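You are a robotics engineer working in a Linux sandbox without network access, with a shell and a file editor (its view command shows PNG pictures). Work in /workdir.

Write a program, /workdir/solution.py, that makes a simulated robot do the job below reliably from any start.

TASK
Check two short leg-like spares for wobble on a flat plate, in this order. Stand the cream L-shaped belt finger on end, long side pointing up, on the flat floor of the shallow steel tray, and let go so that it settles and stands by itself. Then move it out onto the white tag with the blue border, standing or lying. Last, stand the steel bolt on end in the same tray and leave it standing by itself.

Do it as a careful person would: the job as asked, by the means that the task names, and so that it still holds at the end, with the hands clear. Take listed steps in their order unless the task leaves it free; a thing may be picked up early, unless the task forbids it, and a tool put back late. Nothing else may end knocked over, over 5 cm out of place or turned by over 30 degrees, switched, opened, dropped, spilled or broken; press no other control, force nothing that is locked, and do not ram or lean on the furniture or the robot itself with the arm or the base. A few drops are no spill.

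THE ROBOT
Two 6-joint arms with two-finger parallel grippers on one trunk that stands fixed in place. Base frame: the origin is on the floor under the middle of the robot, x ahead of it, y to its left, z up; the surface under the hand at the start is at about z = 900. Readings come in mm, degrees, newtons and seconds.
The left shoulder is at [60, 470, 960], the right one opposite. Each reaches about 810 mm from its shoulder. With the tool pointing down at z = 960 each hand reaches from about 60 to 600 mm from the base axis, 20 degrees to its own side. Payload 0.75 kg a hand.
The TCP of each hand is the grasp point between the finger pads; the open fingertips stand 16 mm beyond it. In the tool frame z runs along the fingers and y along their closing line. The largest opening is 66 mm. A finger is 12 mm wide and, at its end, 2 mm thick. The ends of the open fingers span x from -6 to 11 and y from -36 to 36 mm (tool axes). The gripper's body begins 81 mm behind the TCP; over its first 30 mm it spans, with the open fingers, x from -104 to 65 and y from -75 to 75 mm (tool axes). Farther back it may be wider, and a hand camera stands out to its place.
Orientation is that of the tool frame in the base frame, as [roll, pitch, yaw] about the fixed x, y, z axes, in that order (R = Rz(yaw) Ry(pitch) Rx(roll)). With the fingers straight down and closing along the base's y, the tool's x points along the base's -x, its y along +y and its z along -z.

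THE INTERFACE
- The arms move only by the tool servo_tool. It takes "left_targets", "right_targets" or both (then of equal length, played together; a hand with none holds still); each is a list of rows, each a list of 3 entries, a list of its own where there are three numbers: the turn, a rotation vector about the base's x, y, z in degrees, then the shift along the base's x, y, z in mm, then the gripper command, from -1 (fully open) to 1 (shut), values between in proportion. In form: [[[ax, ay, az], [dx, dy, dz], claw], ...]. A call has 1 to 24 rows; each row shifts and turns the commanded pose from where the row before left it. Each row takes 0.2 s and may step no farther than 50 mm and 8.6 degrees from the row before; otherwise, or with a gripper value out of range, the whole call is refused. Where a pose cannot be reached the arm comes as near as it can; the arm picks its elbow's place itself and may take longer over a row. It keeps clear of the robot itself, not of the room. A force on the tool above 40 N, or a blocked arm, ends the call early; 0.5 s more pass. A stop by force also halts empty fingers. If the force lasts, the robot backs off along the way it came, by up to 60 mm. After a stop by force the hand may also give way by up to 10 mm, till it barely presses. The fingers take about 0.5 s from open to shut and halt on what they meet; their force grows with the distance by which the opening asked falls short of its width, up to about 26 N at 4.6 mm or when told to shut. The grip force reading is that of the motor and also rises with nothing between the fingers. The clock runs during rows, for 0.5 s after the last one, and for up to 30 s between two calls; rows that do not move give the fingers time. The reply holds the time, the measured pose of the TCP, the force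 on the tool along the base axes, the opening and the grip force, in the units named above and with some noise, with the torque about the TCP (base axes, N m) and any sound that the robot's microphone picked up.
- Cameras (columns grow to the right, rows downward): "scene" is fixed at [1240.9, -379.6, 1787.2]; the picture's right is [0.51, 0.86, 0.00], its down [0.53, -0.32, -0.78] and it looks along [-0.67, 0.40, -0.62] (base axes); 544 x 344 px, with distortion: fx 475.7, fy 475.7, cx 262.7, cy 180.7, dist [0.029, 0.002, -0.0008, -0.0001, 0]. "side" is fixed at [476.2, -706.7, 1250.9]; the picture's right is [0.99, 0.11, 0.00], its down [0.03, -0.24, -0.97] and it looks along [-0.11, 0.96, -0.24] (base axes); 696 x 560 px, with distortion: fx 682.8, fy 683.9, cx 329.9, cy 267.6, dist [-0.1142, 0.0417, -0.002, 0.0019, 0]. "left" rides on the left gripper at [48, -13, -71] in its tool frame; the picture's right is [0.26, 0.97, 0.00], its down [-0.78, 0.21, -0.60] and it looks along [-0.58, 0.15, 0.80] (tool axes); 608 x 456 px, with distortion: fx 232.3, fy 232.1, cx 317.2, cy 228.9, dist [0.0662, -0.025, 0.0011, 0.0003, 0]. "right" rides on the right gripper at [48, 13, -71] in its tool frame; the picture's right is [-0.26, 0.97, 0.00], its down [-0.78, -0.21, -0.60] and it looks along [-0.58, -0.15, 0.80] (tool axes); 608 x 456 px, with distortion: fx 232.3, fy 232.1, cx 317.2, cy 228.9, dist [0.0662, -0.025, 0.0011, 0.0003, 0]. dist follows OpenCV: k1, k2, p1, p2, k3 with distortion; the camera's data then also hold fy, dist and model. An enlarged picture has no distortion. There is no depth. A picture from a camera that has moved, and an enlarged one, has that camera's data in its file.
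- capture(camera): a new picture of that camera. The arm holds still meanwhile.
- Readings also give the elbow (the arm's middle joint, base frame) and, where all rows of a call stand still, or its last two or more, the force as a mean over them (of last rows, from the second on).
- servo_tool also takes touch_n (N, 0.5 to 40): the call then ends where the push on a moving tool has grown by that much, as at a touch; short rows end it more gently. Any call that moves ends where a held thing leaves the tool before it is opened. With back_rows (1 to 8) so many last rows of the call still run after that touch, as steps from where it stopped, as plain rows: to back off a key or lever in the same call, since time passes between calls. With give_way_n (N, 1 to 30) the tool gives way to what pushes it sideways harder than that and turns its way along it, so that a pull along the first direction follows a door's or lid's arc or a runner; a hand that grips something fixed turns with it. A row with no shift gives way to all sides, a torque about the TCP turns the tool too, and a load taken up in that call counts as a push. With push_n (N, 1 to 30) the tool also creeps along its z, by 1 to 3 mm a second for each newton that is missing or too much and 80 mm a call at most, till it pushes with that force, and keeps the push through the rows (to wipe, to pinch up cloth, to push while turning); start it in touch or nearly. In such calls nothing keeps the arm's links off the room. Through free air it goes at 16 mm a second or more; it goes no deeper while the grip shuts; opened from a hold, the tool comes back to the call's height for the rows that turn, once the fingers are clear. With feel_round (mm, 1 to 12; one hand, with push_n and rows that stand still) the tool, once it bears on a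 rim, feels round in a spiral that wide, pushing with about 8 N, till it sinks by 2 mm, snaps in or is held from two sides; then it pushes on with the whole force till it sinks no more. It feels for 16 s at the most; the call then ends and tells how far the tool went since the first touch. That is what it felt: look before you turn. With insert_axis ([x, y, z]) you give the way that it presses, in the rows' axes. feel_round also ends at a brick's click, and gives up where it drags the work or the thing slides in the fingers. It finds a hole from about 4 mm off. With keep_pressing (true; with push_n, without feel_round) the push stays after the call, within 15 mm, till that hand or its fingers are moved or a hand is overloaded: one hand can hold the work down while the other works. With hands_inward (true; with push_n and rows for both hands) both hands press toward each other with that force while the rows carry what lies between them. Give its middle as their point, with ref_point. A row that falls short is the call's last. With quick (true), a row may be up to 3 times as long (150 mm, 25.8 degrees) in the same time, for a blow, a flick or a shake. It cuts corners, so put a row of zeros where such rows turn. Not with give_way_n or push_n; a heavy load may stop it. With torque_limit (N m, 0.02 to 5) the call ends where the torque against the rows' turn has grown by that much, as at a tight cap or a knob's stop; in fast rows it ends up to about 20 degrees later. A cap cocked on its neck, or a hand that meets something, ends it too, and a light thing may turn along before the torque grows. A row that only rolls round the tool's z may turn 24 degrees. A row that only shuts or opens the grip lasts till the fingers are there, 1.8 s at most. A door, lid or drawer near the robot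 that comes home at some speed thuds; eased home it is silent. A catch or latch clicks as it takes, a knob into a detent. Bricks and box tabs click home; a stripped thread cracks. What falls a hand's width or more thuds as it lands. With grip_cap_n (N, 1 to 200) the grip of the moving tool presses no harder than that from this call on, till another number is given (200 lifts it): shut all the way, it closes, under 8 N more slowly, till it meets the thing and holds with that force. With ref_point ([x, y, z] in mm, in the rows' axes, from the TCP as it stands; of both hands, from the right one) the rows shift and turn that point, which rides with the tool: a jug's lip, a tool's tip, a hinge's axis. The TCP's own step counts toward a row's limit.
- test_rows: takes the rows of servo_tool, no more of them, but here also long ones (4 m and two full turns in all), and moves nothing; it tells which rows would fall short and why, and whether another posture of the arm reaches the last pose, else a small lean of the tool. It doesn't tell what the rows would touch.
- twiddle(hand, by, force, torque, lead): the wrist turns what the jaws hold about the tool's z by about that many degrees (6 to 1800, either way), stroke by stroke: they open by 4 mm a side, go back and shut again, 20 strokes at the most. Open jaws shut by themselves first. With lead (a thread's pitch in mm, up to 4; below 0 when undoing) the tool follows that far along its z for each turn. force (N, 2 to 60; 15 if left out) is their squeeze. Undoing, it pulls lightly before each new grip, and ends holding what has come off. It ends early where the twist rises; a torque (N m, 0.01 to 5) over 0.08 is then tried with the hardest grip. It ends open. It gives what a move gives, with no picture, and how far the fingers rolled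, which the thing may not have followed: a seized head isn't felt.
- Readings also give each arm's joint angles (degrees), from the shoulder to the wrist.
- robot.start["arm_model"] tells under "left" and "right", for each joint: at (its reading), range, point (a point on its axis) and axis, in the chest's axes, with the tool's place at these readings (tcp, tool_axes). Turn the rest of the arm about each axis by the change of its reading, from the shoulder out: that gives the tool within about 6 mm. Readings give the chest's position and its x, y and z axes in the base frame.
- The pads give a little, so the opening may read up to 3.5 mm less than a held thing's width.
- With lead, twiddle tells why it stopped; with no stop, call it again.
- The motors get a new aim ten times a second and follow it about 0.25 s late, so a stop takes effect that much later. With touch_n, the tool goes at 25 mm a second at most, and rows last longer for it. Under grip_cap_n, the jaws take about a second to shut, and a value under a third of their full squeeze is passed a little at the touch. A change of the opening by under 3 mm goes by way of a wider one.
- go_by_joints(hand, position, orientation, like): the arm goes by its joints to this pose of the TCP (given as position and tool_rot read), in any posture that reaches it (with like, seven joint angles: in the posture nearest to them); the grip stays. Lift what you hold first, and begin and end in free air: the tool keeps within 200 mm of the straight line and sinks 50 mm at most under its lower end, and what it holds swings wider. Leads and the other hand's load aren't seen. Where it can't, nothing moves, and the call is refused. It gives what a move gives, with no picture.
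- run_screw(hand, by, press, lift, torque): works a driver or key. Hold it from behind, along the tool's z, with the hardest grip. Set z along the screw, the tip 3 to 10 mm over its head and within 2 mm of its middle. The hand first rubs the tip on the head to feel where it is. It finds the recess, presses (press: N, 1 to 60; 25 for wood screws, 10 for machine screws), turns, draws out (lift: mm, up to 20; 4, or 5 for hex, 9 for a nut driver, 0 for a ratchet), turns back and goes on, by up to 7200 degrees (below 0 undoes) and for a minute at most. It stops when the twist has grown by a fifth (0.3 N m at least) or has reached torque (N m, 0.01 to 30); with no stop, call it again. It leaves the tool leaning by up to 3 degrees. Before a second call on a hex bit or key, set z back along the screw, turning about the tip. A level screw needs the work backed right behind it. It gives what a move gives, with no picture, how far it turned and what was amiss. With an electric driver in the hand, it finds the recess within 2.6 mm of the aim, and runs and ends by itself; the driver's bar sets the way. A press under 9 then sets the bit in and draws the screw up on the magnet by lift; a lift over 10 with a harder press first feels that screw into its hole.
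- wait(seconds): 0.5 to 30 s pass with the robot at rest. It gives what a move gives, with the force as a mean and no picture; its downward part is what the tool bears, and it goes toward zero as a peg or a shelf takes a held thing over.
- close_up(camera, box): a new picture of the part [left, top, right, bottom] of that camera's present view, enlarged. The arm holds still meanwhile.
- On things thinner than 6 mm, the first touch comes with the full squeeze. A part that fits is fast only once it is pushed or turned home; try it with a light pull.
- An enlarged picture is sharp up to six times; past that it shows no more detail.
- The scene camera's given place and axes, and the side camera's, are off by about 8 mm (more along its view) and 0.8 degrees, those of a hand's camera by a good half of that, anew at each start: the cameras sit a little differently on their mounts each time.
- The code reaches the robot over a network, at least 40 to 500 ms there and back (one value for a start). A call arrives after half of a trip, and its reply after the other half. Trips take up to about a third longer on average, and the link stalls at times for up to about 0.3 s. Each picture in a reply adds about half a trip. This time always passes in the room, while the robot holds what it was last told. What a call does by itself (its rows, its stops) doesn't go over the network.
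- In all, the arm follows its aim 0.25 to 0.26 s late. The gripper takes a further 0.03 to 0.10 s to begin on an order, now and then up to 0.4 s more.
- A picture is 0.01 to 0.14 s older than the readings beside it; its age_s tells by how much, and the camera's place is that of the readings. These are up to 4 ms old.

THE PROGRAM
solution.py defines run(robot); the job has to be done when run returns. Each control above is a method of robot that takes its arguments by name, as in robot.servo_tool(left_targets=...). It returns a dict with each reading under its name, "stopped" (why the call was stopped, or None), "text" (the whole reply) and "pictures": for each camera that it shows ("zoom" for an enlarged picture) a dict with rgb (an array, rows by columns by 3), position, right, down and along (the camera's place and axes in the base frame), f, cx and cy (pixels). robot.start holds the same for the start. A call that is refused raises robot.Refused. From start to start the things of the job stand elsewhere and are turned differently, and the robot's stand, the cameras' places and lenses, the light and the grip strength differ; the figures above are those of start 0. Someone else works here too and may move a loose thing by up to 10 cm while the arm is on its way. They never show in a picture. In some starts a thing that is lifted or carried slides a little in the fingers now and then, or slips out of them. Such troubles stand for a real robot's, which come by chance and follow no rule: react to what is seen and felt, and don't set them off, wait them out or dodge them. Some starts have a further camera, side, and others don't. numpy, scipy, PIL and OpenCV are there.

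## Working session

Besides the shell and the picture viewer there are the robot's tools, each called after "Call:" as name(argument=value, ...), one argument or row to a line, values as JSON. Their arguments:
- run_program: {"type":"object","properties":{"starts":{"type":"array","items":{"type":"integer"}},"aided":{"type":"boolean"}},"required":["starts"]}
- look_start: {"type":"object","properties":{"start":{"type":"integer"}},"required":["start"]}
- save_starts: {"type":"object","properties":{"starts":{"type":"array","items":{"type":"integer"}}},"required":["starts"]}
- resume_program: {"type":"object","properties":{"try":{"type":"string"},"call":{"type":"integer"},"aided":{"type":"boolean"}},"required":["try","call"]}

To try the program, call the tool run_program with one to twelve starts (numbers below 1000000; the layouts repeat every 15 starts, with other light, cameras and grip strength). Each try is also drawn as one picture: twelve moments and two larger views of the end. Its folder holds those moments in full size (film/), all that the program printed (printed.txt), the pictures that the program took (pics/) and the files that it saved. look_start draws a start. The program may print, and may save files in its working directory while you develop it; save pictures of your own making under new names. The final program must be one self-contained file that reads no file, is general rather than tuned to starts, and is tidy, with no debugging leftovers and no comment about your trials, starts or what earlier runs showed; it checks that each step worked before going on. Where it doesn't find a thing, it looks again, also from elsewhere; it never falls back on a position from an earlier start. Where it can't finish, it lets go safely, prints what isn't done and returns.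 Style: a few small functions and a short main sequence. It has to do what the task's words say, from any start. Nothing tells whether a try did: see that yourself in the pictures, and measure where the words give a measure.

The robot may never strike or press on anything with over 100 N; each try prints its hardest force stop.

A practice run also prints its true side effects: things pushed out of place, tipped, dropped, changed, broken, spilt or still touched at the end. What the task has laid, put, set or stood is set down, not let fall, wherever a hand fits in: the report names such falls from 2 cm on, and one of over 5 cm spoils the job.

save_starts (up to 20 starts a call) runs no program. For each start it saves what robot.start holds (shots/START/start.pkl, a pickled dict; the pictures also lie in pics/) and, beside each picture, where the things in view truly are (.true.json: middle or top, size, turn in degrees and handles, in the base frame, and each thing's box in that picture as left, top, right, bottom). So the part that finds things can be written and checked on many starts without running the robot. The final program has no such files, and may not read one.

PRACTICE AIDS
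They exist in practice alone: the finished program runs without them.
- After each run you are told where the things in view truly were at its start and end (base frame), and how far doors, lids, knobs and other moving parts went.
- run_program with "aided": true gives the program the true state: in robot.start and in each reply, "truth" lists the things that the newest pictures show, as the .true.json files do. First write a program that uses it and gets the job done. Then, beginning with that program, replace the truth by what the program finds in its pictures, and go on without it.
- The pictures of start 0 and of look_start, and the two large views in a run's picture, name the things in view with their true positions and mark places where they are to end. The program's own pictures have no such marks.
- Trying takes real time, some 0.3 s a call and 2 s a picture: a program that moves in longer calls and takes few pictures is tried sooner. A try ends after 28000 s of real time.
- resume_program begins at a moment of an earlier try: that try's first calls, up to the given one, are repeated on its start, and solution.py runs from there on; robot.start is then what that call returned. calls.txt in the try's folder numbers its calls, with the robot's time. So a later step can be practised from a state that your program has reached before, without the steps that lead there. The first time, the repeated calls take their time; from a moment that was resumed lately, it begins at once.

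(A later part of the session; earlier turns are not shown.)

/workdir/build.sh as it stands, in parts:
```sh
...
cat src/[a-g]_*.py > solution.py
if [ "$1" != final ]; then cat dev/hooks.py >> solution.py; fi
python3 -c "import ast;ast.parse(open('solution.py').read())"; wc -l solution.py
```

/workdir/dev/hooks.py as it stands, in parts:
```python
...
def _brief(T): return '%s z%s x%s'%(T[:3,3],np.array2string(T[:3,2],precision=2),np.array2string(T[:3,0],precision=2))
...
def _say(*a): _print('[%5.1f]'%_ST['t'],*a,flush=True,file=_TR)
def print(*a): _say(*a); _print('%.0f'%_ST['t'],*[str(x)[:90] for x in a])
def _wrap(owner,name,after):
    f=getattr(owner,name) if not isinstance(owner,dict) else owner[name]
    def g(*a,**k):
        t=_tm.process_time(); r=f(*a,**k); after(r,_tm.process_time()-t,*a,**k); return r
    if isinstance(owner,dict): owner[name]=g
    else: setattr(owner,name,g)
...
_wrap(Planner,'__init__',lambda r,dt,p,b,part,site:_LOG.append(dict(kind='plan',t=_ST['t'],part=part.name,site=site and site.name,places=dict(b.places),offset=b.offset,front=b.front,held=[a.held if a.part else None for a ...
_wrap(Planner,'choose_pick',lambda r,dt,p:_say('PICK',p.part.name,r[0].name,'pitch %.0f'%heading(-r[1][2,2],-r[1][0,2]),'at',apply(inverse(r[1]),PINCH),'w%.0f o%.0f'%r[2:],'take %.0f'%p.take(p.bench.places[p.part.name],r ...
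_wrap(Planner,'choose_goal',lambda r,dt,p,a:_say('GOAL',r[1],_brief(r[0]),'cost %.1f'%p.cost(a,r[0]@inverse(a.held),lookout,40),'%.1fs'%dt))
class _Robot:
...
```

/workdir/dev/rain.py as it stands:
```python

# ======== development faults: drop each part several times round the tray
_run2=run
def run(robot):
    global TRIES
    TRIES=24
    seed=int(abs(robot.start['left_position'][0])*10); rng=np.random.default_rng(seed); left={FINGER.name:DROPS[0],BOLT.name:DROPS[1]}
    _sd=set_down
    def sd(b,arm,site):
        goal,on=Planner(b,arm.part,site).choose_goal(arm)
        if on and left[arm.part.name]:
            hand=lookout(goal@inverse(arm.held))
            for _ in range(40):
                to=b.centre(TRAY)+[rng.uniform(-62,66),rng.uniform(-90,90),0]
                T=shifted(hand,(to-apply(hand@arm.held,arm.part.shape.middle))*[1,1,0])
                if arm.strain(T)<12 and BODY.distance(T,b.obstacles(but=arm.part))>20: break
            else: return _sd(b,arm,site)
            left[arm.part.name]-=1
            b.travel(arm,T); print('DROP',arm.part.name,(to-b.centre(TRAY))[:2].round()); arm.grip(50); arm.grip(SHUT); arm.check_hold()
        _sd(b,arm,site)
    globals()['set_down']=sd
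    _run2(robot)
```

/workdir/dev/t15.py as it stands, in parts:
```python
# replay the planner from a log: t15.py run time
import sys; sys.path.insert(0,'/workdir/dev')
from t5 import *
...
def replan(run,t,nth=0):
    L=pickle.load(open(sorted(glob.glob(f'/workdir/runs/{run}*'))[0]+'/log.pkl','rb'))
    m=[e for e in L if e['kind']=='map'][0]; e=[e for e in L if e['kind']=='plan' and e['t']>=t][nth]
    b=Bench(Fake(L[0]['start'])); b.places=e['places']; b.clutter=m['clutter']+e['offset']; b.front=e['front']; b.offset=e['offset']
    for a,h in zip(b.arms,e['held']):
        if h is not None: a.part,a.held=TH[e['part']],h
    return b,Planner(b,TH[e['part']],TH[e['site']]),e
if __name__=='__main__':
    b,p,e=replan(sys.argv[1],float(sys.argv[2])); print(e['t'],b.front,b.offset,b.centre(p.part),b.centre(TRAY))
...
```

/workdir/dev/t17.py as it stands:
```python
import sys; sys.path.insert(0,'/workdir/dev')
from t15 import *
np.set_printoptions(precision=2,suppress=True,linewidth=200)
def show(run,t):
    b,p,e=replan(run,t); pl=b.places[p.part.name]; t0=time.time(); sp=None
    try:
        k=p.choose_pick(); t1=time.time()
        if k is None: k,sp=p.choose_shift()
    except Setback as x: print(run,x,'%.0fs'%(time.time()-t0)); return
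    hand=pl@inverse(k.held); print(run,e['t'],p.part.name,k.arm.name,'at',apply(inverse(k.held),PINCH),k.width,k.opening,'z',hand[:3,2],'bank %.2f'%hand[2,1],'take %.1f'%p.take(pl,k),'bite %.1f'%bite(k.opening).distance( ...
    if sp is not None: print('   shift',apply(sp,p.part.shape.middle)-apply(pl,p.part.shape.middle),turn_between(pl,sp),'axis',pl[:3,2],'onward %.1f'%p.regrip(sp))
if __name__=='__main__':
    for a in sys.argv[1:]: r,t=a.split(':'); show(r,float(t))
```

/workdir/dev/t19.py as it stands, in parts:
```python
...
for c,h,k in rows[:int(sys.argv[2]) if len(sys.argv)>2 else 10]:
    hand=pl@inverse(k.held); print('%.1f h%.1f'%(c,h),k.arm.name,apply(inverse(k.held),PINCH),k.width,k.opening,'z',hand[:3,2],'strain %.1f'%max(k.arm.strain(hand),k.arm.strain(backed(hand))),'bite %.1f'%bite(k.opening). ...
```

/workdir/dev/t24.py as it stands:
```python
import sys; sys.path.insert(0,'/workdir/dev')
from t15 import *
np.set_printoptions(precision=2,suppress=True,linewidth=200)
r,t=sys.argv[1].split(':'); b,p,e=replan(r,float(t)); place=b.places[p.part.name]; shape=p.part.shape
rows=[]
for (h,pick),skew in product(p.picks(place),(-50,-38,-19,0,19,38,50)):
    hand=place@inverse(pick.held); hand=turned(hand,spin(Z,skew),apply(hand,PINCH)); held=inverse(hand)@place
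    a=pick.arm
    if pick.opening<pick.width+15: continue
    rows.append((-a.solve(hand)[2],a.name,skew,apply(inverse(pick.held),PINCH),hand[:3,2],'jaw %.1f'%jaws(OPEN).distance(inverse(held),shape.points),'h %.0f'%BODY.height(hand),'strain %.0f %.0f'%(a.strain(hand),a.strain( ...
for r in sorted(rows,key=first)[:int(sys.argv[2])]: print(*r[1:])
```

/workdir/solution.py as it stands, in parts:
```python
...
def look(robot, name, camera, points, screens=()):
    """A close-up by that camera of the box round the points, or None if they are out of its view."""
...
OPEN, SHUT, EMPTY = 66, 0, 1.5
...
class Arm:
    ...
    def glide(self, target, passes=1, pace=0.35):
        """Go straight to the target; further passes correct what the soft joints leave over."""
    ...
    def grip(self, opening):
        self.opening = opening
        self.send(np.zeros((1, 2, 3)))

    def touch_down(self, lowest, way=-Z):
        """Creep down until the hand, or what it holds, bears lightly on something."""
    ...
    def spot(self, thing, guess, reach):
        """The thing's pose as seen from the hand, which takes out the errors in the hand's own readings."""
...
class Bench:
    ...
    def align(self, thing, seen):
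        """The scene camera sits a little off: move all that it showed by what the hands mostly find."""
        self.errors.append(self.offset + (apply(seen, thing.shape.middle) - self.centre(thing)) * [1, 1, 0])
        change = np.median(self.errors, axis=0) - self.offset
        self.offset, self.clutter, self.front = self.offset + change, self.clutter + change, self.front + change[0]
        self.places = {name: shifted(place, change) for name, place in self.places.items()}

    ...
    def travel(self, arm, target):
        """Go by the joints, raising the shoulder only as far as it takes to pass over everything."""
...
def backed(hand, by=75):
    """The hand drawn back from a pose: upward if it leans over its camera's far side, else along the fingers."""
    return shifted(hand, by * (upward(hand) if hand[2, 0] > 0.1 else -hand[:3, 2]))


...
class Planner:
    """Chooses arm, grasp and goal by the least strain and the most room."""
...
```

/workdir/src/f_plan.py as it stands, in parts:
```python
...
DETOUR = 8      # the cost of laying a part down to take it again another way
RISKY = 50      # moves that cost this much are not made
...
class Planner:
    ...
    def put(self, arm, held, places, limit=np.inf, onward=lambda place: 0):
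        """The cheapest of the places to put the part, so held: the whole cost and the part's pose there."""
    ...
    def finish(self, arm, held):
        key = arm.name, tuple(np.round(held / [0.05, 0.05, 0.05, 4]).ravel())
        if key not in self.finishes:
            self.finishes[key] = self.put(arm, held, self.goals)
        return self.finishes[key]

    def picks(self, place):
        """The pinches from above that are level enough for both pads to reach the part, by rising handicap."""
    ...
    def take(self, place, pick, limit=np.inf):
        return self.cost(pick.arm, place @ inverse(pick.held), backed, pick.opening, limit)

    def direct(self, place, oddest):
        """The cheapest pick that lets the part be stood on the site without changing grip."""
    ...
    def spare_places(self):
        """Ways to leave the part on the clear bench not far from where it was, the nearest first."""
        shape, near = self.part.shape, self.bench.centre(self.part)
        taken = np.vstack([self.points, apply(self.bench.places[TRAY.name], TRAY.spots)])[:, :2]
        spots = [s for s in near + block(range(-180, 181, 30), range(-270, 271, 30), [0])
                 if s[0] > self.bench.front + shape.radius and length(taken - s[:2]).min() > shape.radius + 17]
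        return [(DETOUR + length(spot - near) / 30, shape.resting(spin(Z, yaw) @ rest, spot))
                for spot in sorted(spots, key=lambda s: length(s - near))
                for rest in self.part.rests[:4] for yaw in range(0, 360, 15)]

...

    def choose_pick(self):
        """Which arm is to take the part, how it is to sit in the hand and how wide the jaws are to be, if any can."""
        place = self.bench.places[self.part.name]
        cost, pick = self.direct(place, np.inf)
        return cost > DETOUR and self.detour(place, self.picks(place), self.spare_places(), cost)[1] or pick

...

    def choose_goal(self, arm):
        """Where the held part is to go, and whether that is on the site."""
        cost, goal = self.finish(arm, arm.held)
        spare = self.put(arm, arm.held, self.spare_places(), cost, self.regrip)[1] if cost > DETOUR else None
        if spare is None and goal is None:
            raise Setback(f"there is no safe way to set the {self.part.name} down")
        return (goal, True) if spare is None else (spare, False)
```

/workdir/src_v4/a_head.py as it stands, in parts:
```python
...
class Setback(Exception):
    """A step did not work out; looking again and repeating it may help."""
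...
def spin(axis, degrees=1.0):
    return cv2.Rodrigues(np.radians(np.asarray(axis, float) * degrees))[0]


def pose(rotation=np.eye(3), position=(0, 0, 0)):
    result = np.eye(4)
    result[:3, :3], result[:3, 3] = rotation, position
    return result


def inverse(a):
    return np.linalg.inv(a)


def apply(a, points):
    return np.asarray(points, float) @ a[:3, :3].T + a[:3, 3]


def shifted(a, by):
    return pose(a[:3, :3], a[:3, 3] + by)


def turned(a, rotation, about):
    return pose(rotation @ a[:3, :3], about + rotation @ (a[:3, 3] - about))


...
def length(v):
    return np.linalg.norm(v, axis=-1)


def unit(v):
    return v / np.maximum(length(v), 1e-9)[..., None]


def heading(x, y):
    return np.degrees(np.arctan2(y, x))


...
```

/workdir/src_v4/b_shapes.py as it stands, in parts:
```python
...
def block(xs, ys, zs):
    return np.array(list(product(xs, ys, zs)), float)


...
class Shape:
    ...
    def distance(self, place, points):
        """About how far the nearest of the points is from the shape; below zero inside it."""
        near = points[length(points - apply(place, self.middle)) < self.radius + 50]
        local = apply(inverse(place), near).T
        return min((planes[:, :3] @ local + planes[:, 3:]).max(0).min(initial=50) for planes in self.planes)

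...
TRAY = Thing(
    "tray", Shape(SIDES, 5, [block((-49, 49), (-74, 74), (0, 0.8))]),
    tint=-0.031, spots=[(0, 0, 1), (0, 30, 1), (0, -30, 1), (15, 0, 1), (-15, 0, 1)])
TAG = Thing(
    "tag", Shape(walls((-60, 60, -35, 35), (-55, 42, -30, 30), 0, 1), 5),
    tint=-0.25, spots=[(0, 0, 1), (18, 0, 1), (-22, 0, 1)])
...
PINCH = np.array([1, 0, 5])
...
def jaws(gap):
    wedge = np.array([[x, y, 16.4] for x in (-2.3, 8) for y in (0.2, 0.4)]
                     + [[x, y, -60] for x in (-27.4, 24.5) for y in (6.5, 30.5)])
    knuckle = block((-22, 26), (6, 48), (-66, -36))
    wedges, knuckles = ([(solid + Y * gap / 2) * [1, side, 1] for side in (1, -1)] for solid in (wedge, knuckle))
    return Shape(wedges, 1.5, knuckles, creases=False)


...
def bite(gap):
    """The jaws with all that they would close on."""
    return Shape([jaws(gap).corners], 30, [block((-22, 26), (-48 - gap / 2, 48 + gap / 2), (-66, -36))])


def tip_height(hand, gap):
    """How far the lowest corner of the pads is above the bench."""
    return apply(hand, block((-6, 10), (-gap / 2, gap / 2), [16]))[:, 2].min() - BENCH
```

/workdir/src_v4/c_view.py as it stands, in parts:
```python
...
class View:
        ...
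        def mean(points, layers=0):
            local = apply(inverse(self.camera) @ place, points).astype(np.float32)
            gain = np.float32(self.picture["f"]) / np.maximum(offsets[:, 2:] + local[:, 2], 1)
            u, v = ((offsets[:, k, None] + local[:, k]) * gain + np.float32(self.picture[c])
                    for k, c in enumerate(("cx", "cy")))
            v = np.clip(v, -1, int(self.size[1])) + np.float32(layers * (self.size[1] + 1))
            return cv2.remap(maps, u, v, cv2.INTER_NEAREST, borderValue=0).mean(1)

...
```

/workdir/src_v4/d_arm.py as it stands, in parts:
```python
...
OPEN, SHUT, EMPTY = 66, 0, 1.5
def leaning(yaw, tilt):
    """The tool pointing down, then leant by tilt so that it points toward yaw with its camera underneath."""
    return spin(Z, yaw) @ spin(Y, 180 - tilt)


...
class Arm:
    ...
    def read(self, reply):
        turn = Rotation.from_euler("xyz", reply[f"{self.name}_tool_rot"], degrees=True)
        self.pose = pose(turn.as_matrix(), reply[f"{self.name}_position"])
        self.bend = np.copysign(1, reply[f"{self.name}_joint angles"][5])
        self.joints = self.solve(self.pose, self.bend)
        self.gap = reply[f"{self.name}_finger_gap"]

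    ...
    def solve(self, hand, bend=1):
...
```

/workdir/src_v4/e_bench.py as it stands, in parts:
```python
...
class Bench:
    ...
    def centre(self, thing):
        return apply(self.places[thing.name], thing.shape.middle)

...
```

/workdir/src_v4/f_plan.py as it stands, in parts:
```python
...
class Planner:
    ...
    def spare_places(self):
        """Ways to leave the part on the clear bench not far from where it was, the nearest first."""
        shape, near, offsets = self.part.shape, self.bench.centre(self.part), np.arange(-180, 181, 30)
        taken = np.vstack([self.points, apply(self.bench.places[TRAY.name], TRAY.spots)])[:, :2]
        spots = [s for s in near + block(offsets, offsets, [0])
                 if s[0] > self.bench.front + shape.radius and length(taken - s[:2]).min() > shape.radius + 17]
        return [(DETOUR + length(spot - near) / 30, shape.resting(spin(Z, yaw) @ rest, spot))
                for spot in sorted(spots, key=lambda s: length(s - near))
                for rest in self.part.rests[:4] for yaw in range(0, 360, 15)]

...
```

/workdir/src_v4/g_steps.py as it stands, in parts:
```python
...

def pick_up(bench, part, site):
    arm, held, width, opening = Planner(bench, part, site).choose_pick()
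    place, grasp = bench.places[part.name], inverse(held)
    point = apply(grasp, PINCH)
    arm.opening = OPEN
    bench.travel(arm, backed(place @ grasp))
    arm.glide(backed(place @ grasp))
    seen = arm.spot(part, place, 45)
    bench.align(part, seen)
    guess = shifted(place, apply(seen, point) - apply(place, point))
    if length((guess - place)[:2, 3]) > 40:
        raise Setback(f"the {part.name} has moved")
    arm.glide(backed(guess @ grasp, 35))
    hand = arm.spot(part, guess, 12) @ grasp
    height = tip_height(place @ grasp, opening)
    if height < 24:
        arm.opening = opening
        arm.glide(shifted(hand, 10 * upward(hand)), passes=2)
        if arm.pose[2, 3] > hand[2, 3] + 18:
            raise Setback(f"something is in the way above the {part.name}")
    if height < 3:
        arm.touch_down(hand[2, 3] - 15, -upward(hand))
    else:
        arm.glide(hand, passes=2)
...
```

```bash
cd /workdir && sed -i 's/    if pick.opening<pick.width+15: continue/    if pick.opening<pick.width+15 or BODY.height(hand)<10 or BODY.distance(hand,p.points)<8: continue/' dev/t24.py && python3 dev/t24.py 018_start139:303.5 14; python3 dev/t24.py 018_start138:376.1 4;  python3 dev/t24.py 017_start123:127 8; python3 dev/t17.py 017_start123:127
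```

```text
left 50 [ 3.  0. 26.] [ 0.21 -0.74 -0.64] jaw 1.9 h 17 strain 6 1 [-25.  48.  55. -49.  51.  71.] body 9
left 50 [ 3. -0. 26.] [ 0.19 -0.68 -0.71] jaw 2.1 h 25 strain 12 4 [-26.  50.  48. -39.  56.  62.] body 16
left 50 [ 3. -0. 26.] [ 0.16 -0.6  -0.78] jaw 2.9 h 22 strain 22 inf [ -27.   53.   39.  -31.   63. -126.] body 15
left 50 [ 3. -0. 26.] [ 0.16 -0.6  -0.78] jaw 2.0 h 34 strain 23 12 [-27.  53.  38. -31.  64.  54.] body 20
left 38 [ 3.  0. 26.] [ 0.05 -0.77 -0.64] jaw 5.1 h 17 strain 24 13 [-23.  57.  38. -48.  67.  74.] body 10
left 50 [ 3. -0. 56.] [ 0.16 -0.6  -0.78] jaw 3.2 h 15 strain 25 inf [ -24.   55.   37.  -32.   65. -123.] body 13
left 50 [ 2.31  0.   55.82] [ 0.16 -0.6  -0.78] jaw 2.4 h 27 strain 26 14 [-24.  55.  36. -32.  66.  56.] body 15
left 38 [ 3. -0. 26.] [ 0.04 -0.7  -0.71] jaw 5.6 h 25 strain inf 24 [-24.  60.  28. -40.  73.  66.] body 23
left -50 [-1.85  0.   76.75] [ 0.5   0.07 -0.86] jaw -2.2 h 33 strain inf inf [-37.  63.  19.  22.  77. 136.] body 12
left -50 [ 3.  0. 56.] [ 0.5   0.07 -0.86] jaw -4.8 h 33 strain inf inf [-39.  66.  11.  22.  81. 135.] body 10
left -38 [ 3.  0. 56.] [ 0.48  0.18 -0.86] jaw 0.2 h 33 strain inf inf [-41.  67.  11.  26.  86. 123.] body 11
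left -19 [ 3.  0. 56.] [ 0.39  0.32 -0.86] jaw 9.7 h 33 strain inf inf [-42.  67.  11.  30.  95. 106.] body 12
left 0 [ 3.  0. 56.] [ 0.27  0.43 -0.86] jaw 20.0 h 33 strain inf inf [-42.  68.  11.  31. 104.  89.] body 12
left 19 [ 3.  0. 56.] [ 0.11  0.5  -0.86] jaw 9.8 h 33 strain inf inf [-41.  68.  11.  29. 113.  73.] body 13
left 38 [22. -0.  3.] [ 0.55 -0.47 -0.69] jaw 4.7 h 25 strain 3 0 [-42.  43.  60.   2.  30.  -6.] body 13
left 50 [22. -0.  3.] [ 0.63 -0.35 -0.69] jaw 7.4 h 25 strain 4 0 [-46.  44.  58.  22.  34. -33.] body 8
left 38 [22.  0.  3.] [ 0.52 -0.45 -0.73] jaw 5.0 h 29 strain 5 0 [-42.  45.  56.   1.  36.  -5.] body 12
left 50 [22.  0.  3.] [ 0.6  -0.33 -0.73] jaw 7.6 h 29 strain 7 0 [-45.  46.  54.  18.  39. -29.] body 11
right -50 [ 3.    2.25 77.95] [ 0.18  0.58 -0.8 ] jaw 9.5 h 28 strain 18 8 [ 31.  52.  42.  28.  60. -48.] body 9
right -50 [ 3.    1.79 55.96] [ 0.18  0.58 -0.8 ] jaw 5.5 h 28 strain 19 8 [ 34.  52.  42.  27.  59. -45.] body 9
right -50 [ 3.    1.16 25.98] [ 0.18  0.58 -0.8 ] jaw 0.0 h 28 strain 21 8 [ 37.  53.  40.  25.  58. -42.] body 9
left 0 [ 3.    1.76 55.96] [ 0.34 -0.6  -0.72] jaw 10.5 h 19 strain inf 5 [-41.  57.  34. -18.  48.  25.] body 14
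right -50 [ 3.    1.09 77.98] [ 0.15  0.5  -0.86] jaw 8.7 h 31 strain inf inf [ 32.  57.  29.  21.  70. 139.] body 11
right -50 [ 3.    0.62 55.99] [ 0.15  0.5  -0.86] jaw 5.4 h 31 strain inf inf [ 35.  58.  28.  20.  70. 141.] body 10
right -50 [ 3.    2.12 77.96] [ 0.15  0.5  -0.86] jaw 8.9 h 36 strain inf 24 [ 33.  58.  27.  21.  71. -41.] body 15
right -50 [ 3.    1.66 55.97] [ 0.15  0.5  -0.86] jaw 5.4 h 36 strain inf 24 [ 35.  59.  26.  20.  71. -38.] body 15
017_start123 there is no safe way to take the belt finger 1s
```

```bash
cd /workdir && cp src_v4/f_plan.py src/f_plan.py && python3 - <<'E'
p='src/f_plan.py'; s=open(p).read()
s=s.replace('''        shape, near, offsets = self.part.shape, self.bench.centre(self.part), np.arange(-180, 181, 30)
''','''        shape, near = self.part.shape, self.bench.centre(self.part)
''').replace("near + block(offsets, offsets, [0])","near + block(range(-180, 181, 30), range(-270, 271, 30), [0])")
old=s[s.index("    def choose_pick(self):"):s.index("    def choose_goal(self, arm):")]
new='''    def takes(self, place):
        return sorted(((handicap + self.take(place, pick), pick) for handicap, pick in self.picks(place)), key=first)

    def choose_pick(self):
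        """Which arm is to take the part, how it is to sit in the hand and how wide the jaws are to be; or None."""
        place = self.bench.places[self.part.name]
        best = self.direct(place, np.inf)
        if best[0] > DETOUR:
            spares = self.spare_places()
            for cost, pick in self.takes(place)[:40]:
                further, spare = self.put(pick.arm, pick.held, spares, best[0] - cost, self.regrip)
                if spare is not None:
                    best = cost + further, pick
        return best[1]

    def pushers(self, place, way):
        """Arms, and poses in which their shut jaws stand on the bench just behind the part, to push it that way."""
        points = apply(place, self.part.shape.points)
        for arm, veer, tilt, roll in product(self.bench.arms, (-25, 0, 25), (12, 36, 48, 54), (0, 180)):
            turn = leaning(heading(*(points.mean(0) - arm.shoulder)[:2]) + veer, tilt) @ spin(Z, roll)
            hand = pose(turn, points.mean(0) - turn @ [3, 0, 16] - 90 * way)
            hand = shifted(hand, -tip_height(hand, SHUT) * Z)
            for _ in range(40):
                hand = shifted(hand, max(jaws(SHUT).distance(hand, points) - 7, 0) / 3 * way)
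            if jaws(SHUT).distance(hand, points) < 8:
                yield arm, hand

    def choose_push(self):
        """For a part that cannot be gripped where it lies: an arm, its pose and the shift to where it can."""
        shape, place, best = self.part.shape, self.bench.places[self.part.name], (2 * RISKY, None)
        for yaw, far in product(range(0, 360, 30), (35, 70)):
            shift = spin(Z, yaw) @ X * far
            room = min(shape.distance(shifted(place, share * shift), self.points) for share in (0.5, 0.75, 1))
            onward = far / 20 + min(map(first, self.takes(shifted(place, shift))), default=np.inf)
            if room > 5 and onward < best[0] and (self.bench.centre(self.part) + shift)[0] > self.bench.front:
                for arm, hand in self.pushers(place, unit(shift)):
                    cost = max(self.cost(arm, shifted(hand, share * shift), backed, SHUT) for share in (0, 0.5, 1))
                    best = min(best, (onward + cost, (arm, hand, shift)), key=first)
        if best[1] is None:
            raise Setback(f"there is no safe way to take the {self.part.name}")
        return best[1]

'''
s=s.replace(old,new); open(p,'w').write(s)
E
cat > dev/t17.py <<'E'
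import sys; sys.path.insert(0,'/workdir/dev')
from t15 import *
np.set_printoptions(precision=2,suppress=True,linewidth=200)
def show(run,t):
    b,p,e=replan(run,t); pl=b.places[p.part.name]; t0=time.time(); sp=None
    try:
        k=p.choose_pick(); t1=time.time()
        if k is None:
            a,hand,sh=p.choose_push()
            print(run,'PUSH',a.name,hand[:3,3],'z',hand[:3,2],'x',hand[:3,0],'part',b.centre(p.part),pl[:3,2],'shift',sh,'cost %.1f'%p.cost(a,hand,backed,0),'onward %.1f'%p.takes(shifted(pl,sh))[0][0],a.solve(hand).round(),'%.0fs'%(time.time()-t1)); return
    except Setback as x: print(run,x,'%.0fs'%(time.time()-t0)); return
    hand=pl@inverse(k.held); print(run,e['t'],p.part.name,k.arm.name,'at',apply(inverse(k.held),PINCH),k.width,k.opening,'z',hand[:3,2],'bank %.2f'%hand[2,1],'take %.1f'%p.take(pl,k),'bite %.1f'%bite(k.opening).distance(hand,p.points),'fin %.1f'%p.finish(k.arm,k.held)[0],'%.0fs'%(t1-t0))
if __name__=='__main__':
    for a in sys.argv[1:]: r,t=a.split(':'); show(r,float(t))
E
timeout 500 python3 dev/t17.py 018_start139:303.5 018_start139:343 018_start138:376.1 018_start138:500 018_start138:590 018_start147:1287 017_start123:127 017_start123:142 017_start123:152
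```

```text
018_start139 there is no safe way to take the belt finger 2s
018_start139 there is no safe way to take the belt finger 2s
018_start138 there is no safe way to take the belt finger 3s
018_start138 there is no safe way to take the belt finger 3s
018_start138 there is no safe way to take the belt finger 3s
018_start147 PUSH right [571.08 -56.62 918.82] z [ 0.57  0.16 -0.81] x [-0.78 -0.22 -0.59] part [567.02 -34.91 907.82] [ 0.97 -0.24 -0.02] shift [-35.    60.62   0.  ] cost 29.4 onward 26.9 [ 44.  45.  54. -21.  50.  37.] 8s
017_start123 PUSH right [596.51 -82.49 918.82] z [ 0.44  0.39 -0.81] x [-0.6  -0.54 -0.59] part [578.92 -22.87 912.61] [ 0.52 -0.86 -0.02] shift [-17.5   30.31   0.  ] cost 12.0 onward 22.1 [ 34.  44.  57.   6.  44. -11.] 3s
017_start123 PUSH right [596.58 -82.5  918.82] z [ 0.44  0.39 -0.81] x [-0.6  -0.54 -0.59] part [579.01 -22.9  912.91] [ 0.52 -0.86 -0.03] shift [-17.5   30.31   0.  ] cost 12.1 onward 21.3 [ 34.  44.  57.   6.  44. -11.] 3s
017_start123 PUSH right [597.2  -82.27 918.82] z [ 0.44  0.39 -0.81] x [-0.6  -0.54 -0.59] part [579.61 -22.83 913.72] [ 0.51 -0.86 -0.03] shift [-17.5   30.31   0.  ] cost 12.7 onward 21.3 [ 34.  44.  57.   6.  44. -11.] 3s
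```

```bash
cd /workdir && cat > dev/t24.py <<'E'
import sys; sys.path.insert(0,'/workdir/dev')
from t15 import *
np.set_printoptions(precision=2,suppress=True,linewidth=200)
r,t=sys.argv[1].split(':'); b,p,e=replan(r,float(t)); place=b.places[p.part.name]; shape=p.part.shape
mid=b.centre(p.part); print(mid,b.centre(TRAY),b.centre(TAG),b.offset)
c=p.points[length((p.points-mid)[:,:2])<200]
xs=np.arange(420,760,14); ys=np.arange(mid[1]-170,mid[1]+240,14)
for x in xs: print('%3d'%x,''.join('%2s'%('P' if length((apply(place,shape.points)-[x,y,0])[:,:2]).min()<8 else '.' if not (m:=(np.abs(p.points[:,0]-x)<=7)&(np.abs(p.points[:,1]-y)<=7)).any() else '%x'%min(15,int((p.points[m,2].max()-900)/14))) for y in ys))
for yaw,far in product(range(90,300,30),(35,70,105)):
    sh=spin(Z,yaw)@X*far; t=p.takes(shifted(place,sh)); cs=[max(p.cost(a,shifted(h,s*sh),backed,0) for s in (0,.5,1)) for a,h in p.pushers(place,unit(sh))]
    print(yaw,far,'room %.0f'%min(shape.distance(shifted(place,s*sh),p.points) for s in (.5,.75,1)),'onward %.0f'%t[0][0],'push %.0f'%min(cs,default=-1),end=' | ' if far<100 else '\n')
E
python3 dev/t24.py 018_start139:303.5;python3 dev/t24.py 018_start138:376.1
```

```text
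[616.04 100.32 904.04] [444.31 100.66 909.97] [687.7  195.   901.41] [-0.11  5.22  0.  ]
420  . . . . . . . 1 . . . . . . . . . 1 1 . . . . 0 . . . . . .
434  . . . . . . . 1 . . . . . . . . . 1 1 . . . . 0 . . . . . .
448  . . . . . . . 1 . . . . . . . . . 1 1 . . . . 0 . . . . 0 1
462  . . . . . . . 1 . . . . . . . . . 1 1 . . . . 0 . . . . 1 2
476  . . . . . . . 1 . . . . . . . . . 1 1 . . . . . . . . . 2 3
490  . . . . . . . 1 1 1 1 1 1 1 1 1 1 1 1 . . . . . . . . . 3 4
504  . . . . . . . . . . . . . . . . . . . . . . . . . . . . 4 5
518  . . . . . . . . . . . . . . . . . . . . . . . . . . . . 6 6
532  . . . . . . . . . . . . . . . . . . . . . . . . . . . . 7 7
546  . . . . . . . . . . . . . . . . . . . . . . . . . . . . 8 8
560  . . . . . . . . . . . . . . . . . . . . . . . . . . . 1 9 9
574  . . . . . . . . . . P . . . . . . . . . . . . . . . . 8 a a
588  . . . . . . . . . P P P . . . . . . . . . . . . . . . a b b
602  . . . . . . . . . P P . P P . . . . . . . . . . . . . b c c
616  . . . . . . . . . . P P . P P . . . . . . . . . . . . c c c
630  . . . . . . . . . . . . P P . P . . . . . . . . . . . c c c
644  . . . . . . . . . . . . . P P P . . . . . . . . . . . c c c
658  . . . . . . . . . . . . . . . P . . . . . . . . . . . c c c
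672  . . . . . . . . . . . . . . . . . . . . . . . . . . . c c c
686  . . . . . . . . . . . . . . . . . . . . . . . . . . . . c c
700  . . . . . . . . . . . . . . . . . . . . . . . . . . . . c c
714  . . . . . . . . . . . . . . . . . . . . . . . . . . . . c c
728  . . . . . . . . . . . . . . . . . . . . . . 0 . . . . . c c
742  . . . . . . . . . . . . . . . . . . . . . . 2 . . . . 0 c c
756  . . . . . . . . . . . . . . . . . . . . . . . . . . . 4 c c
90 35 room 50 onward inf push 45 | 90 70 room 50 onward inf push 45 | 90 105 room 50 onward inf push 43
120 35 room 50 onward inf push inf | 120 70 room 35 onward inf push inf | 120 105 room 24 onward inf push inf
150 35 room 39 onward inf push inf | 150 70 room 17 onward inf push inf | 150 105 room -1 onward inf push inf
180 35 room 35 onward inf push inf | 180 70 room 10 onward inf push inf | 180 105 room -2 onward inf push inf
210 35 room 42 onward inf push 21 | 210 70 room 17 onward inf push 21 | 210 105 room 4 onward 59 push 46
240 35 room 50 onward inf push 6 | 240 70 room 50 onward inf push 10 | 240 105 room 50 onward inf push 14
270 35 room 50 onward inf push 8 | 270 70 room 50 onward inf push 17 | 270 105 room 28 onward inf push 43
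[615.93  19.25 916.61] [472.51 -82.87 910.05] [ 633.64 -192.83  901.  ] [ -4.21 -12.08   0.  ]
420  1 1 1 1 1 1 1 1 1 1 1 . . . . . . . . . . . . 0 1 2 3 5 6 7
434  1 . . . . . . . . . 1 . . 1 1 . . . . . . . . 1 2 3 4 5 6 8
448  1 . . . . . . . . . 1 . . 1 1 . . . . . . . . . 2 4 5 6 7 8
462  1 . . . . . . . . . 1 . . 0 0 . . . . . . . . . . 4 5 7 8 9
476  1 . . . . . . . . . 1 . . 0 0 . . . . . . . . . . 5 6 7 8 a
490  1 . . . . . . . . . 1 . . . 0 . . . . . . . . . . . 7 8 9 a
504  1 . . . . . . . . . 1 . . . . . . . . . . . . . . . . 9 a b
518  1 1 1 1 1 1 1 1 1 1 1 . . . . . . . . . . . . . . . . 9 a c
532  . . . . . . . . . . . . . . . . . . . . . . . . . . . . b c
546  . . . . . . . . . . . . . . . . . . . . . . . . . . . . c c
560  . . . . . . . . . . . . P . . . . . . . . . . . . . . . . c
574  . . . . . . . . . . P P P . . . . . . . . . . . . . . . . .
588  . . . . . . . . . 0 0 P P P 2 2 . . . . . . . . . . . . . .
602  . . . . . . . . . . 1 P 3 P 5 6 . . . . . . . . . . . . . .
616  . . . . . . . . . . 0 P 2 P 5 . . . . . . . . . . . . . . .
630  . . . . . . . . . . 0 P P P 5 . . . . . c c . . . c c . . c
644  . . . . . . . . . . 0 1 P P P . . . . a b c c c c c c c c c
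658  . . . . . . . . . . 0 1 P P P . . . 9 a b c c c c c c c c c
672  . . . . . . . . . . 0 1 2 . . . . . 9 a b c c c c c c c c c
686  . . . . . . . . . . 0 1 . . . . . . 9 a b c c c c c c c c c
700  . . . . . . . . . . 0 1 . . . . . . 9 a b c c c c c c c c c
714  . . . . . . . . . 0 1 . . . . . . . a b c c c c c c c c c c
728  . . . . . . . . . . 0 . . . . . . . 9 a b c c c c c c c c c
742  . . . . . . . . . . . . . . . . . . . b c c c c c c c c c c
756  . . . . . . . . . . . . . . . . . . . b c c c c c c c c c c
90 35 room -2 onward inf push inf | 90 70 room -2 onward inf push inf | 90 105 room -1 onward 24 push inf
120 35 room -1 onward 45 push inf | 120 70 room -1 onward 27 push inf | 120 105 room -1 onward 9 push inf
150 35 room -1 onward 32 push inf | 150 70 room -1 onward 20 push inf | 150 105 room -0 onward 12 push inf
180 35 room -1 onward 39 push inf | 180 70 room -1 onward 12 push inf | 180 105 room 0 onward 9 push inf
210 35 room -1 onward 44 push inf | 210 70 room -2 onward 30 push inf | 210 105 room -2 onward 15 push inf
240 35 room -1 onward 56 push inf | 240 70 room -1 onward 27 push inf | 240 105 room -1 onward 15 push inf
270 35 room -2 onward inf push inf | 270 70 room -2 onward 28 push inf | 270 105 room 1 onward 19 push inf
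```

```bash
cd /workdir && ls runs/018_start138/film | head -20; python3 - <<'E'
from PIL import Image
im=Image.open('/workdir/runs/018_start138/film.png'); im.crop((0,600,640,1000)).resize((1120,700)).save('/workdir/m_138.png')
E
```

```text
00_0s.png
01_64s.png
02_113s.png
03_194s.png
04_278s.png
05_442s.png
06_625s.png
07_904s.png
08_1063s.png
09_1314s.png
10_1538s.png
11_1817s.png
```

View /workdir/m_138.png

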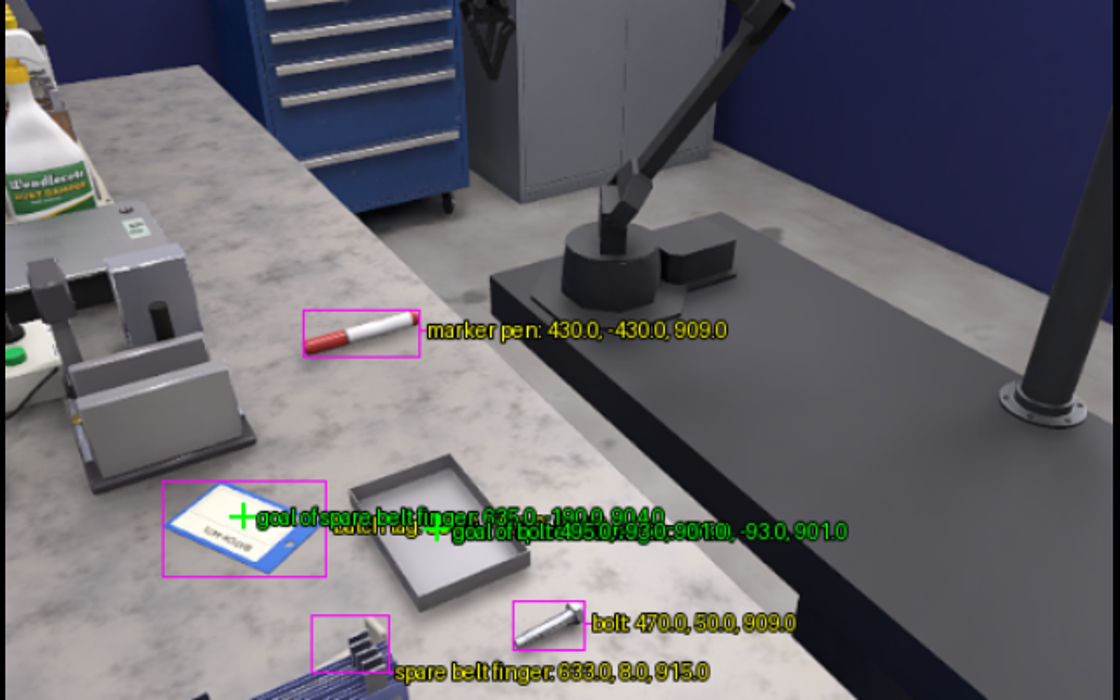

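```bash
cd /workdir && python3 - <<'E'
p='src/f_plan.py'; s=open(p).read()
old=s[s.index("    def pushers(self, place, way):"):s.index("    def choose_goal(self, arm):")]
new='''    def pushers(self, place, point, way):
        """Arms, and poses in which their shut jaws stand just clear of the part, to push that point of it that way."""
        points = apply(place, self.part.shape.points)
        for arm, veer, tilt, roll in product(self.bench.arms, (-25, 0, 25), (12, 36, 48, 54), (0, 180)):
            turn = leaning(heading(*(point - arm.shoulder)[:2]) + veer, tilt) @ spin(Z, roll)
            hand = pose(turn, point - turn @ [3, 0, 16] - 100 * way)
            hand = shifted(hand, -tip_height(hand, SHUT) * Z)
            for _ in range(12):
                hand = shifted(hand, (jaws(SHUT).distance(hand, points) - 8) * 0.6 * way)
            yield arm, hand

    def choose_push(self):
        """For a part that cannot be gripped where it lies: an arm, its pose, and a push after which it can."""
        shape, place, best = self.part.shape, self.bench.places[self.part.name], (2 * RISKY, None)
        for along, yaw, far in product((-0.7, 0, 0.7), range(0, 360, 30), (30, 55)):
            lever, shift = along * shape.middle[2] * place[:3, 2], spin(Z, yaw) @ X * far
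            point = apply(place, shape.middle * Z) + lever
            swing = np.degrees(np.cross(lever, shift)[2] / (lever @ lever + shape.radius ** 2 / 4))
            path = [shifted(turned(place, spin(Z, share * swing), point), share * shift) for share in (0.5, 0.75, 1)]
            onward = far / 20 + min(map(first, self.takes(path[-1])), default=np.inf)
            if onward < best[0] and all(shape.distance(passed, self.points) > 5 for passed in path):
                for arm, hand in self.pushers(place, point, unit(shift)):
                    cost = max(self.cost(arm, shifted(hand, s * (far + 8) * unit(shift)), backed, SHUT) for s in (0, 1))
                    best = min(best, (onward + cost, (arm, hand, (far + 8) * unit(shift))), key=first)
        if best[1] is None:
            raise Setback(f"there is no safe way to take the {self.part.name}")
        return best[1]

'''
s=s.replace(old,new); open(p,'w').write(s)
E
timeout 500 python3 dev/t17.py 018_start139:303.5 018_start139:343 018_start138:376.1 018_start147:1287 017_start123:127 017_start123:142
```

```text
018_start139 PUSH left [688.17 131.97 918.14] z [ 0.74 -0.07 -0.67] x [-0.67  0.06 -0.74] part [616.04 100.32 904.04] [ 0.53  0.81 -0.25] shift [-63.   0.   0.] cost 32.3 onward inf [-34.  55.  40.  31.  44. -43.] 3s
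018_start139 PUSH left [649.23 153.86 918.82] z [ 0.51 -0.3  -0.81] x [-0.7   0.41 -0.59] part [610.79 101.39 904.34] [ 0.44  0.86 -0.26] shift [-54.56 -31.5    0.  ] cost 6.9 onward inf [-28.  45.  54.  -2.  45.   4.] 3s
018_start138 there is no safe way to take the belt finger 6s
018_start147 PUSH right [556.47 -59.22 918.82] z [ 0.44  0.39 -0.81] x [-0.6  -0.54 -0.59] part [567.02 -34.91 907.82] [ 0.97 -0.24 -0.02] shift [-19.    32.91   0.  ] cost 7.6 onward 41.3 [39. 39. 65.  3. 40. -5.] 18s
017_start123 PUSH right [578.29 -89.94 918.82] z [ 0.46  0.36 -0.81] x [-0.64 -0.5  -0.59] part [578.92 -22.87 912.61] [ 0.52 -0.86 -0.02] shift [ 0. 38.  0.] cost 7.1 onward 21.9 [36. 39. 66.  2. 39. -3.] 6s
017_start123 PUSH right [578.4  -89.87 918.82] z [ 0.46  0.36 -0.81] x [-0.64 -0.5  -0.59] part [579.01 -22.9  912.91] [ 0.52 -0.86 -0.03] shift [ 0. 38.  0.] cost 7.2 onward 21.5 [36. 39. 66.  2. 39. -3.] 5s
```

```bash
cd /workdir && python3 - <<'E'
p='src/g_steps.py'; s=open(p).read()
old=s[s.index("def pick_up(bench, part, site):"):s.index("    arm.glide(backed(guess @ grasp, 35))")]
new='''def approach(bench, arm, part, grasp):
    """Bring the open hand near that pose on the part; gives the part's pose as corrected by a first look."""
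    place, point = bench.places[part.name], apply(grasp, PINCH)
    arm.opening = OPEN
    bench.travel(arm, backed(place @ grasp))
    arm.glide(backed(place @ grasp))
    seen = arm.spot(part, place, 45)
    bench.align(part, seen)
    guess = shifted(place, apply(seen, point) - apply(place, point))
    if length((guess - place)[:2, 3]) > 40:
        raise Setback(f"the {part.name} has moved")
    return guess


def push(bench, part, arm, hand, shift):
    """Slide the part along the bench with the shut jaws."""
    grasp = inverse(bench.places[part.name]) @ hand
    hand = approach(bench, arm, part, grasp) @ grasp
    arm.grip(SHUT)
    arm.glide(shifted(hand, 14 * Z), passes=2)
    arm.touch_down(hand[2, 3] - 15)
    arm.glide(shifted(arm.pose, shift), pace=0.15)
    arm.glide(shifted(arm.pose, 25 * Z - 10 * unit(shift)))


def pick_up(bench, part, site):
    planner = Planner(bench, part, site)
    pick = planner.choose_pick()
    if pick is None:
        push(bench, part, *planner.choose_push())
        raise Setback(f"the {part.name} had to be pushed to where it can be gripped")
    arm, held, width, opening = pick
    grasp = inverse(held)
    point, guess = apply(grasp, PINCH), approach(bench, arm, part, grasp)
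'''
s=s.replace(old,new)
s=s.replace("    height = tip_height(place @ grasp, opening)\n","    height = tip_height(bench.places[part.name] @ grasp, opening)\n")
open(p,'w').write(s)
p='dev/hooks.py'; s=open(p).read()
s=s.replace("_wrap(Planner,'choose_pick',lambda r,dt,p:_say(","_wrap(Planner,'choose_push',lambda r,dt,p:_say('PUSH',r[0].name,_brief(r[1]),r[2],'%.1fs'%dt))\n_wrap(Planner,'choose_pick',lambda r,dt,p:r and _say(")
open(p,'w').write(s)
E
sed -n 1,65p src/g_steps.py; ./build.sh && echo "DROPS=(1,0)" >> solution.py && cat dev/rain.py >> solution.py
```

```text
# ---------------------------------------------------------------- the steps

HEEL_FIRST = pose(spin(Y, -1.5))        # a part dropped back from its toe could rock over its heel
TRIES = 14
STEPS = [(FINGER, TRAY), (FINGER, TAG), (BOLT, TRAY)]


def approach(bench, arm, part, grasp):
    """Bring the open hand near that pose on the part; gives the part's pose as corrected by a first look."""
    place, point = bench.places[part.name], apply(grasp, PINCH)
    arm.opening = OPEN
    bench.travel(arm, backed(place @ grasp))
    arm.glide(backed(place @ grasp))
    seen = arm.spot(part, place, 45)
    bench.align(part, seen)
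    guess = shifted(place, apply(seen, point) - apply(place, point))
    if length((guess - place)[:2, 3]) > 40:
        raise Setback(f"the {part.name} has moved")
    return guess


def push(bench, part, arm, hand, shift):
    """Slide the part along the bench with the shut jaws."""
    grasp = inverse(bench.places[part.name]) @ hand
    hand = approach(bench, arm, part, grasp) @ grasp
    arm.grip(SHUT)
    arm.glide(shifted(hand, 14 * Z), passes=2)
    arm.touch_down(hand[2, 3] - 15)
    arm.glide(shifted(arm.pose, shift), pace=0.15)
    arm.glide(shifted(arm.pose, 25 * Z - 10 * unit(shift)))


def pick_up(bench, part, site):
    planner = Planner(bench, part, site)
    pick = planner.choose_pick()
    if pick is None:
        push(bench, part, *planner.choose_push())
        raise Setback(f"the {part.name} had to be pushed to where it can be gripped")
    arm, held, width, opening = pick
    grasp = inverse(held)
    point, guess = apply(grasp, PINCH), approach(bench, arm, part, grasp)
    arm.glide(backed(guess @ grasp, 35))
    hand = arm.spot(part, guess, 12) @ grasp
    height = tip_height(bench.places[part.name] @ grasp, opening)
    if height < 24:
        arm.opening = opening
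        arm.glide(shifted(hand, 10 * upward(hand)), passes=2)
        if arm.pose[2, 3] > hand[2, 3] + 18:
            raise Setback(f"something is in the way above the {part.name}")
    if height < 3:
        arm.touch_down(hand[2, 3] - 15, -upward(hand))
    else:
        arm.glide(hand, passes=2)
    held = inverse(arm.pose) @ hand @ held
    arm.part, arm.held = part, shifted(held, -Y * apply(held, point)[1])
    arm.grip(SHUT)
    if not max(width - 5, EMPTY) < arm.gap < width + 0.5:
        let_go(arm)
        raise Setback(f"the jaws did not close on the {part.name} as planned")
    arm.glide(shifted(arm.pose, 32 * Z), passes=2)
    arm.check_hold()
    return arm


def set_down(bench, arm, site):
1115 solution.py
```

Call:
run_program(
  starts=[139,123,143],
)

```text
start 139: the program ran to its end; ended at 558 s after 217 calls; force stops 0; side effects: none; picture: runs/019_start139/film.png
truly, at the start (base frame, mm): spare belt finger middle [412.0, -31.0, 915.0], turned 0.0 degrees; weighing tray inside top [440.0, 100.0, 901.0], turned 0.0 degrees; batch tag middle [682.0, 197.0, 901.0], turned -180.0 degrees; bolt middle [420.0, 250.0, 909.0], turned 0.0 degrees; plate group middle [625.0, 330.0, 983.0], turned 0.0 degrees; plate group middle [625.0, 405.0, 983.0], turned 0.0 degrees; marker pen middle [380.0, -230.0, 909.0], turned 0.0 degrees; plate group middle [625.0, 480.0, 983.0], turned 0.0 degrees; weighing tray middle [440.0, 100.0, 909.0], turned 0.0 degrees; torn plate group middle [625.0, 555.0, 983.0], turned 0.0 degrees; gauge jaw middle [610.0, -194.0, 952.0], slid to 0.0 (shut 27.0, open 0.0); top bench drawer middle [461.0, 540.0, 753.0], slid to 0.0 (shut 0.0, open 380.0); setting block middle [570.0, -355.0, 950.0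], turned 0.0 degrees; plate group middle [835.0, 330.0, 983.0], turned 0.0 degrees; plate group middle [835.0, 405.0, 983.0], turned 0.0 degrees
truly, at the end (base frame, mm): spare belt finger middle [685.0, 189.0, 950.0], turned -96.0 degrees; weighing tray inside top [440.0, 100.0, 901.0], turned 0.0 degrees; batch tag middle [682.0, 197.0, 901.0], turned -180.0 degrees; bolt middle [439.0, 99.0, 929.0], turned -163.0 degrees; bench scale tare button middle [552.0, -601.0, 956.0], slid to -0.0 (shut 0.0, open 2.0); marker pen middle [380.0, -230.0, 909.0], turned 0.0 degrees
truly, parts that move: gauge jaw slides from 27 (shut) to 0 (open) mm: 0 at the start, 0 to 0 on the way, 0 at the end; top bench drawer slides from 0 (shut) to 380 (open) mm: 0 at the start, 0 to 0 on the way, 0 at the end; test button slides from 0 (shut) to 4 (open) mm: -0 at the start, -0 to -0 on the way, -0 at the end; middle bench drawer slides from 0 (shut) to 380 (open) mm: 0 at the start, 0 to 0 on the way, 0 at the end; bench scale tare button slides from 0 (shut) to 2 (open) mm: -0 at the start, -0 to -0 on the way, -0 at the end
98 DROP belt finger [ 57. -31.]
100 Setback: the belt finger has slipped out of the hand.
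543 Done.

start 123: the program ran to its end; ended at 569 s after 172 calls; force stops 0; side effects: finger was dropped, not set down; picture: runs/019_start123/film.png
truly, at the start (base frame, mm): spare belt finger middle [462.0, -231.0, 915.0], turned 0.0 degrees; weighing tray inside top [490.0, -100.0, 901.0], turned 0.0 degrees; batch tag middle [635.0, -190.0, 901.0], turned -59.0 degrees; bolt middle [470.0, 50.0, 909.0], turned 0.0 degrees; weighing tray middle [490.0, -100.0, 909.0], turned 0.0 degrees; marker pen middle [430.0, -430.0, 909.0], turned 0.0 degrees; plate group middle [675.0, 130.0, 983.0], turned 0.0 degrees; plate group middle [675.0, 205.0, 983.0], turned 0.0 degrees; gauge jaw middle [660.0, -394.0, 952.0], slid to 0.0 (shut 27.0, open 0.0)
truly, at the end (base frame, mm): spare belt finger middle [555.0, -68.0, 905.0], turned 133.0 degrees; weighing tray inside top [490.0, -100.0, 901.0], turned 0.0 degrees; batch tag middle [635.0, -190.0, 901.0], turned -59.0 degrees; bolt middle [470.0, 50.0, 909.0], turned 0.0 degrees; marker pen middle [430.0, -430.0, 909.0], turned 0.0 degrees
truly, parts that move: gauge jaw slides from 27 (shut) to 0 (open) mm: 0 at the start, 0 to 0 on the way, 0 at the end; tester power switch turns from 0 (shut) to 60 (open) degrees: 0 at the start, 0 to 0 on the way, 0 at the end; top bench drawer slides from 0 (shut) to 380 (open) mm: 0 at the start, 0 to 0 on the way, 0 at the end
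79 Setback: the right arm was stopped: stopped in row 8 (right hand): the held thing left the
143 DROP belt finger [11. 69.]
146 Setback: the belt finger has slipped out of the hand.
188 Setback: there is no safe way to take the belt finger.
196 Setback: there is no safe way to take the belt finger.
210 Setback: there is no safe way to take the belt finger.
240 Setback: there is no safe way to take the belt finger.
247 Setback: there is no safe way to take the belt finger.
263 Setback: there is no safe way to take the belt finger.
292 Setback: there is no safe way to take the belt finger.
302 Setback: there is no safe way to take the belt finger.
317 Setback: there is no safe way to take the belt finger.
345 Setback: there is no safe way to take the belt finger.
355 Setback: there is no safe way to take the belt finger.
368 Setback: there is no safe way to take the belt finger.
402 Setback: there is no safe way to take the belt finger.
413 Setback: there is no safe way to take the belt finger.
429 Setback: there is no safe way to take the belt finger.
460 Setback: there is no safe way to take the belt finger.
469 Setback: there is no safe way to take the belt finger.
485 Setback: there is no safe way to take the belt finger.
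514 Setback: there is no safe way to take the belt finger.
524 Setback: there is no safe way to take the belt finger.
538 Setback: there is no safe way to take the belt finger.
569 Not done: putting the belt finger on the tray.
569 Not done: putting the belt finger on the tag.
569 Not done: putting the bolt on the tray.

start 143: the program ran to its end; ended at 525 s after 196 calls; force stops 0; side effects: none; picture: runs/019_start143/film.png
truly, at the start (base frame, mm): spare belt finger middle [462.0, -281.0, 915.0], turned 0.0 degrees; weighing tray inside top [490.0, -150.0, 901.0], turned 0.0 degrees; batch tag middle [671.0, -178.0, 901.0], turned 171.0 degrees; bolt middle [470.0, 0.0, 909.0], turned 0.0 degrees; weighing tray middle [490.0, -150.0, 909.0], turned 0.0 degrees; marker pen middle [430.0, -480.0, 909.0], turned 0.0 degrees; plate group middle [675.0, 80.0, 983.0], turned 0.0 degrees; gauge jaw middle [660.0, -444.0, 952.0], slid to 0.0 (shut 27.0, open 0.0); plate group middle [675.0, 155.0, 983.0], turned 0.0 degrees
truly, at the end (base frame, mm): spare belt finger middle [651.0, -173.0, 950.0], turned -56.0 degrees; weighing tray inside top [492.0, -150.0, 901.0], turned 0.0 degrees; batch tag middle [671.0, -178.0, 901.0], turned 171.0 degrees; bolt middle [495.0, -119.0, 929.0], turned 57.0 degrees; marker pen middle [430.0, -480.0, 909.0], turned 0.0 degrees
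truly, parts that move: gauge jaw slides from 27 (shut) to 0 (open) mm: 0 at the start, 0 to 0 on the way, 0 at the end; test button slides from 0 (shut) to 4 (open) mm: -0 at the start, -0 to -0 on the way, -0 at the end; tester power switch turns from 0 (shut) to 60 (open) degrees: 0 at the start, 0 to 0 on the way, 0 at the end; front test probe slides from 0 (shut) to 3 (open) mm: -0 at the start, -0 to -0 on the way, -0 at the end; top bench drawer slides from 0 (shut) to 380 (open) mm: 0 at the start, 0 to 0 on the way, 0 at the end; middle bench drawer slides from 0 (shut) to 380 (open) mm: 0 at the start, 0 to 0 on the way, 0 at the end
93 DROP belt finger [-61.  79.]
246 Setback: the bolt has slipped out of the hand.
313 Setback: the left arm was stopped: stopped in row 24 (left hand): the held thing left the 
394 Setback: the left arm was stopped: stopped in row 13 (left hand): the held thing left the 
509 Done.
```

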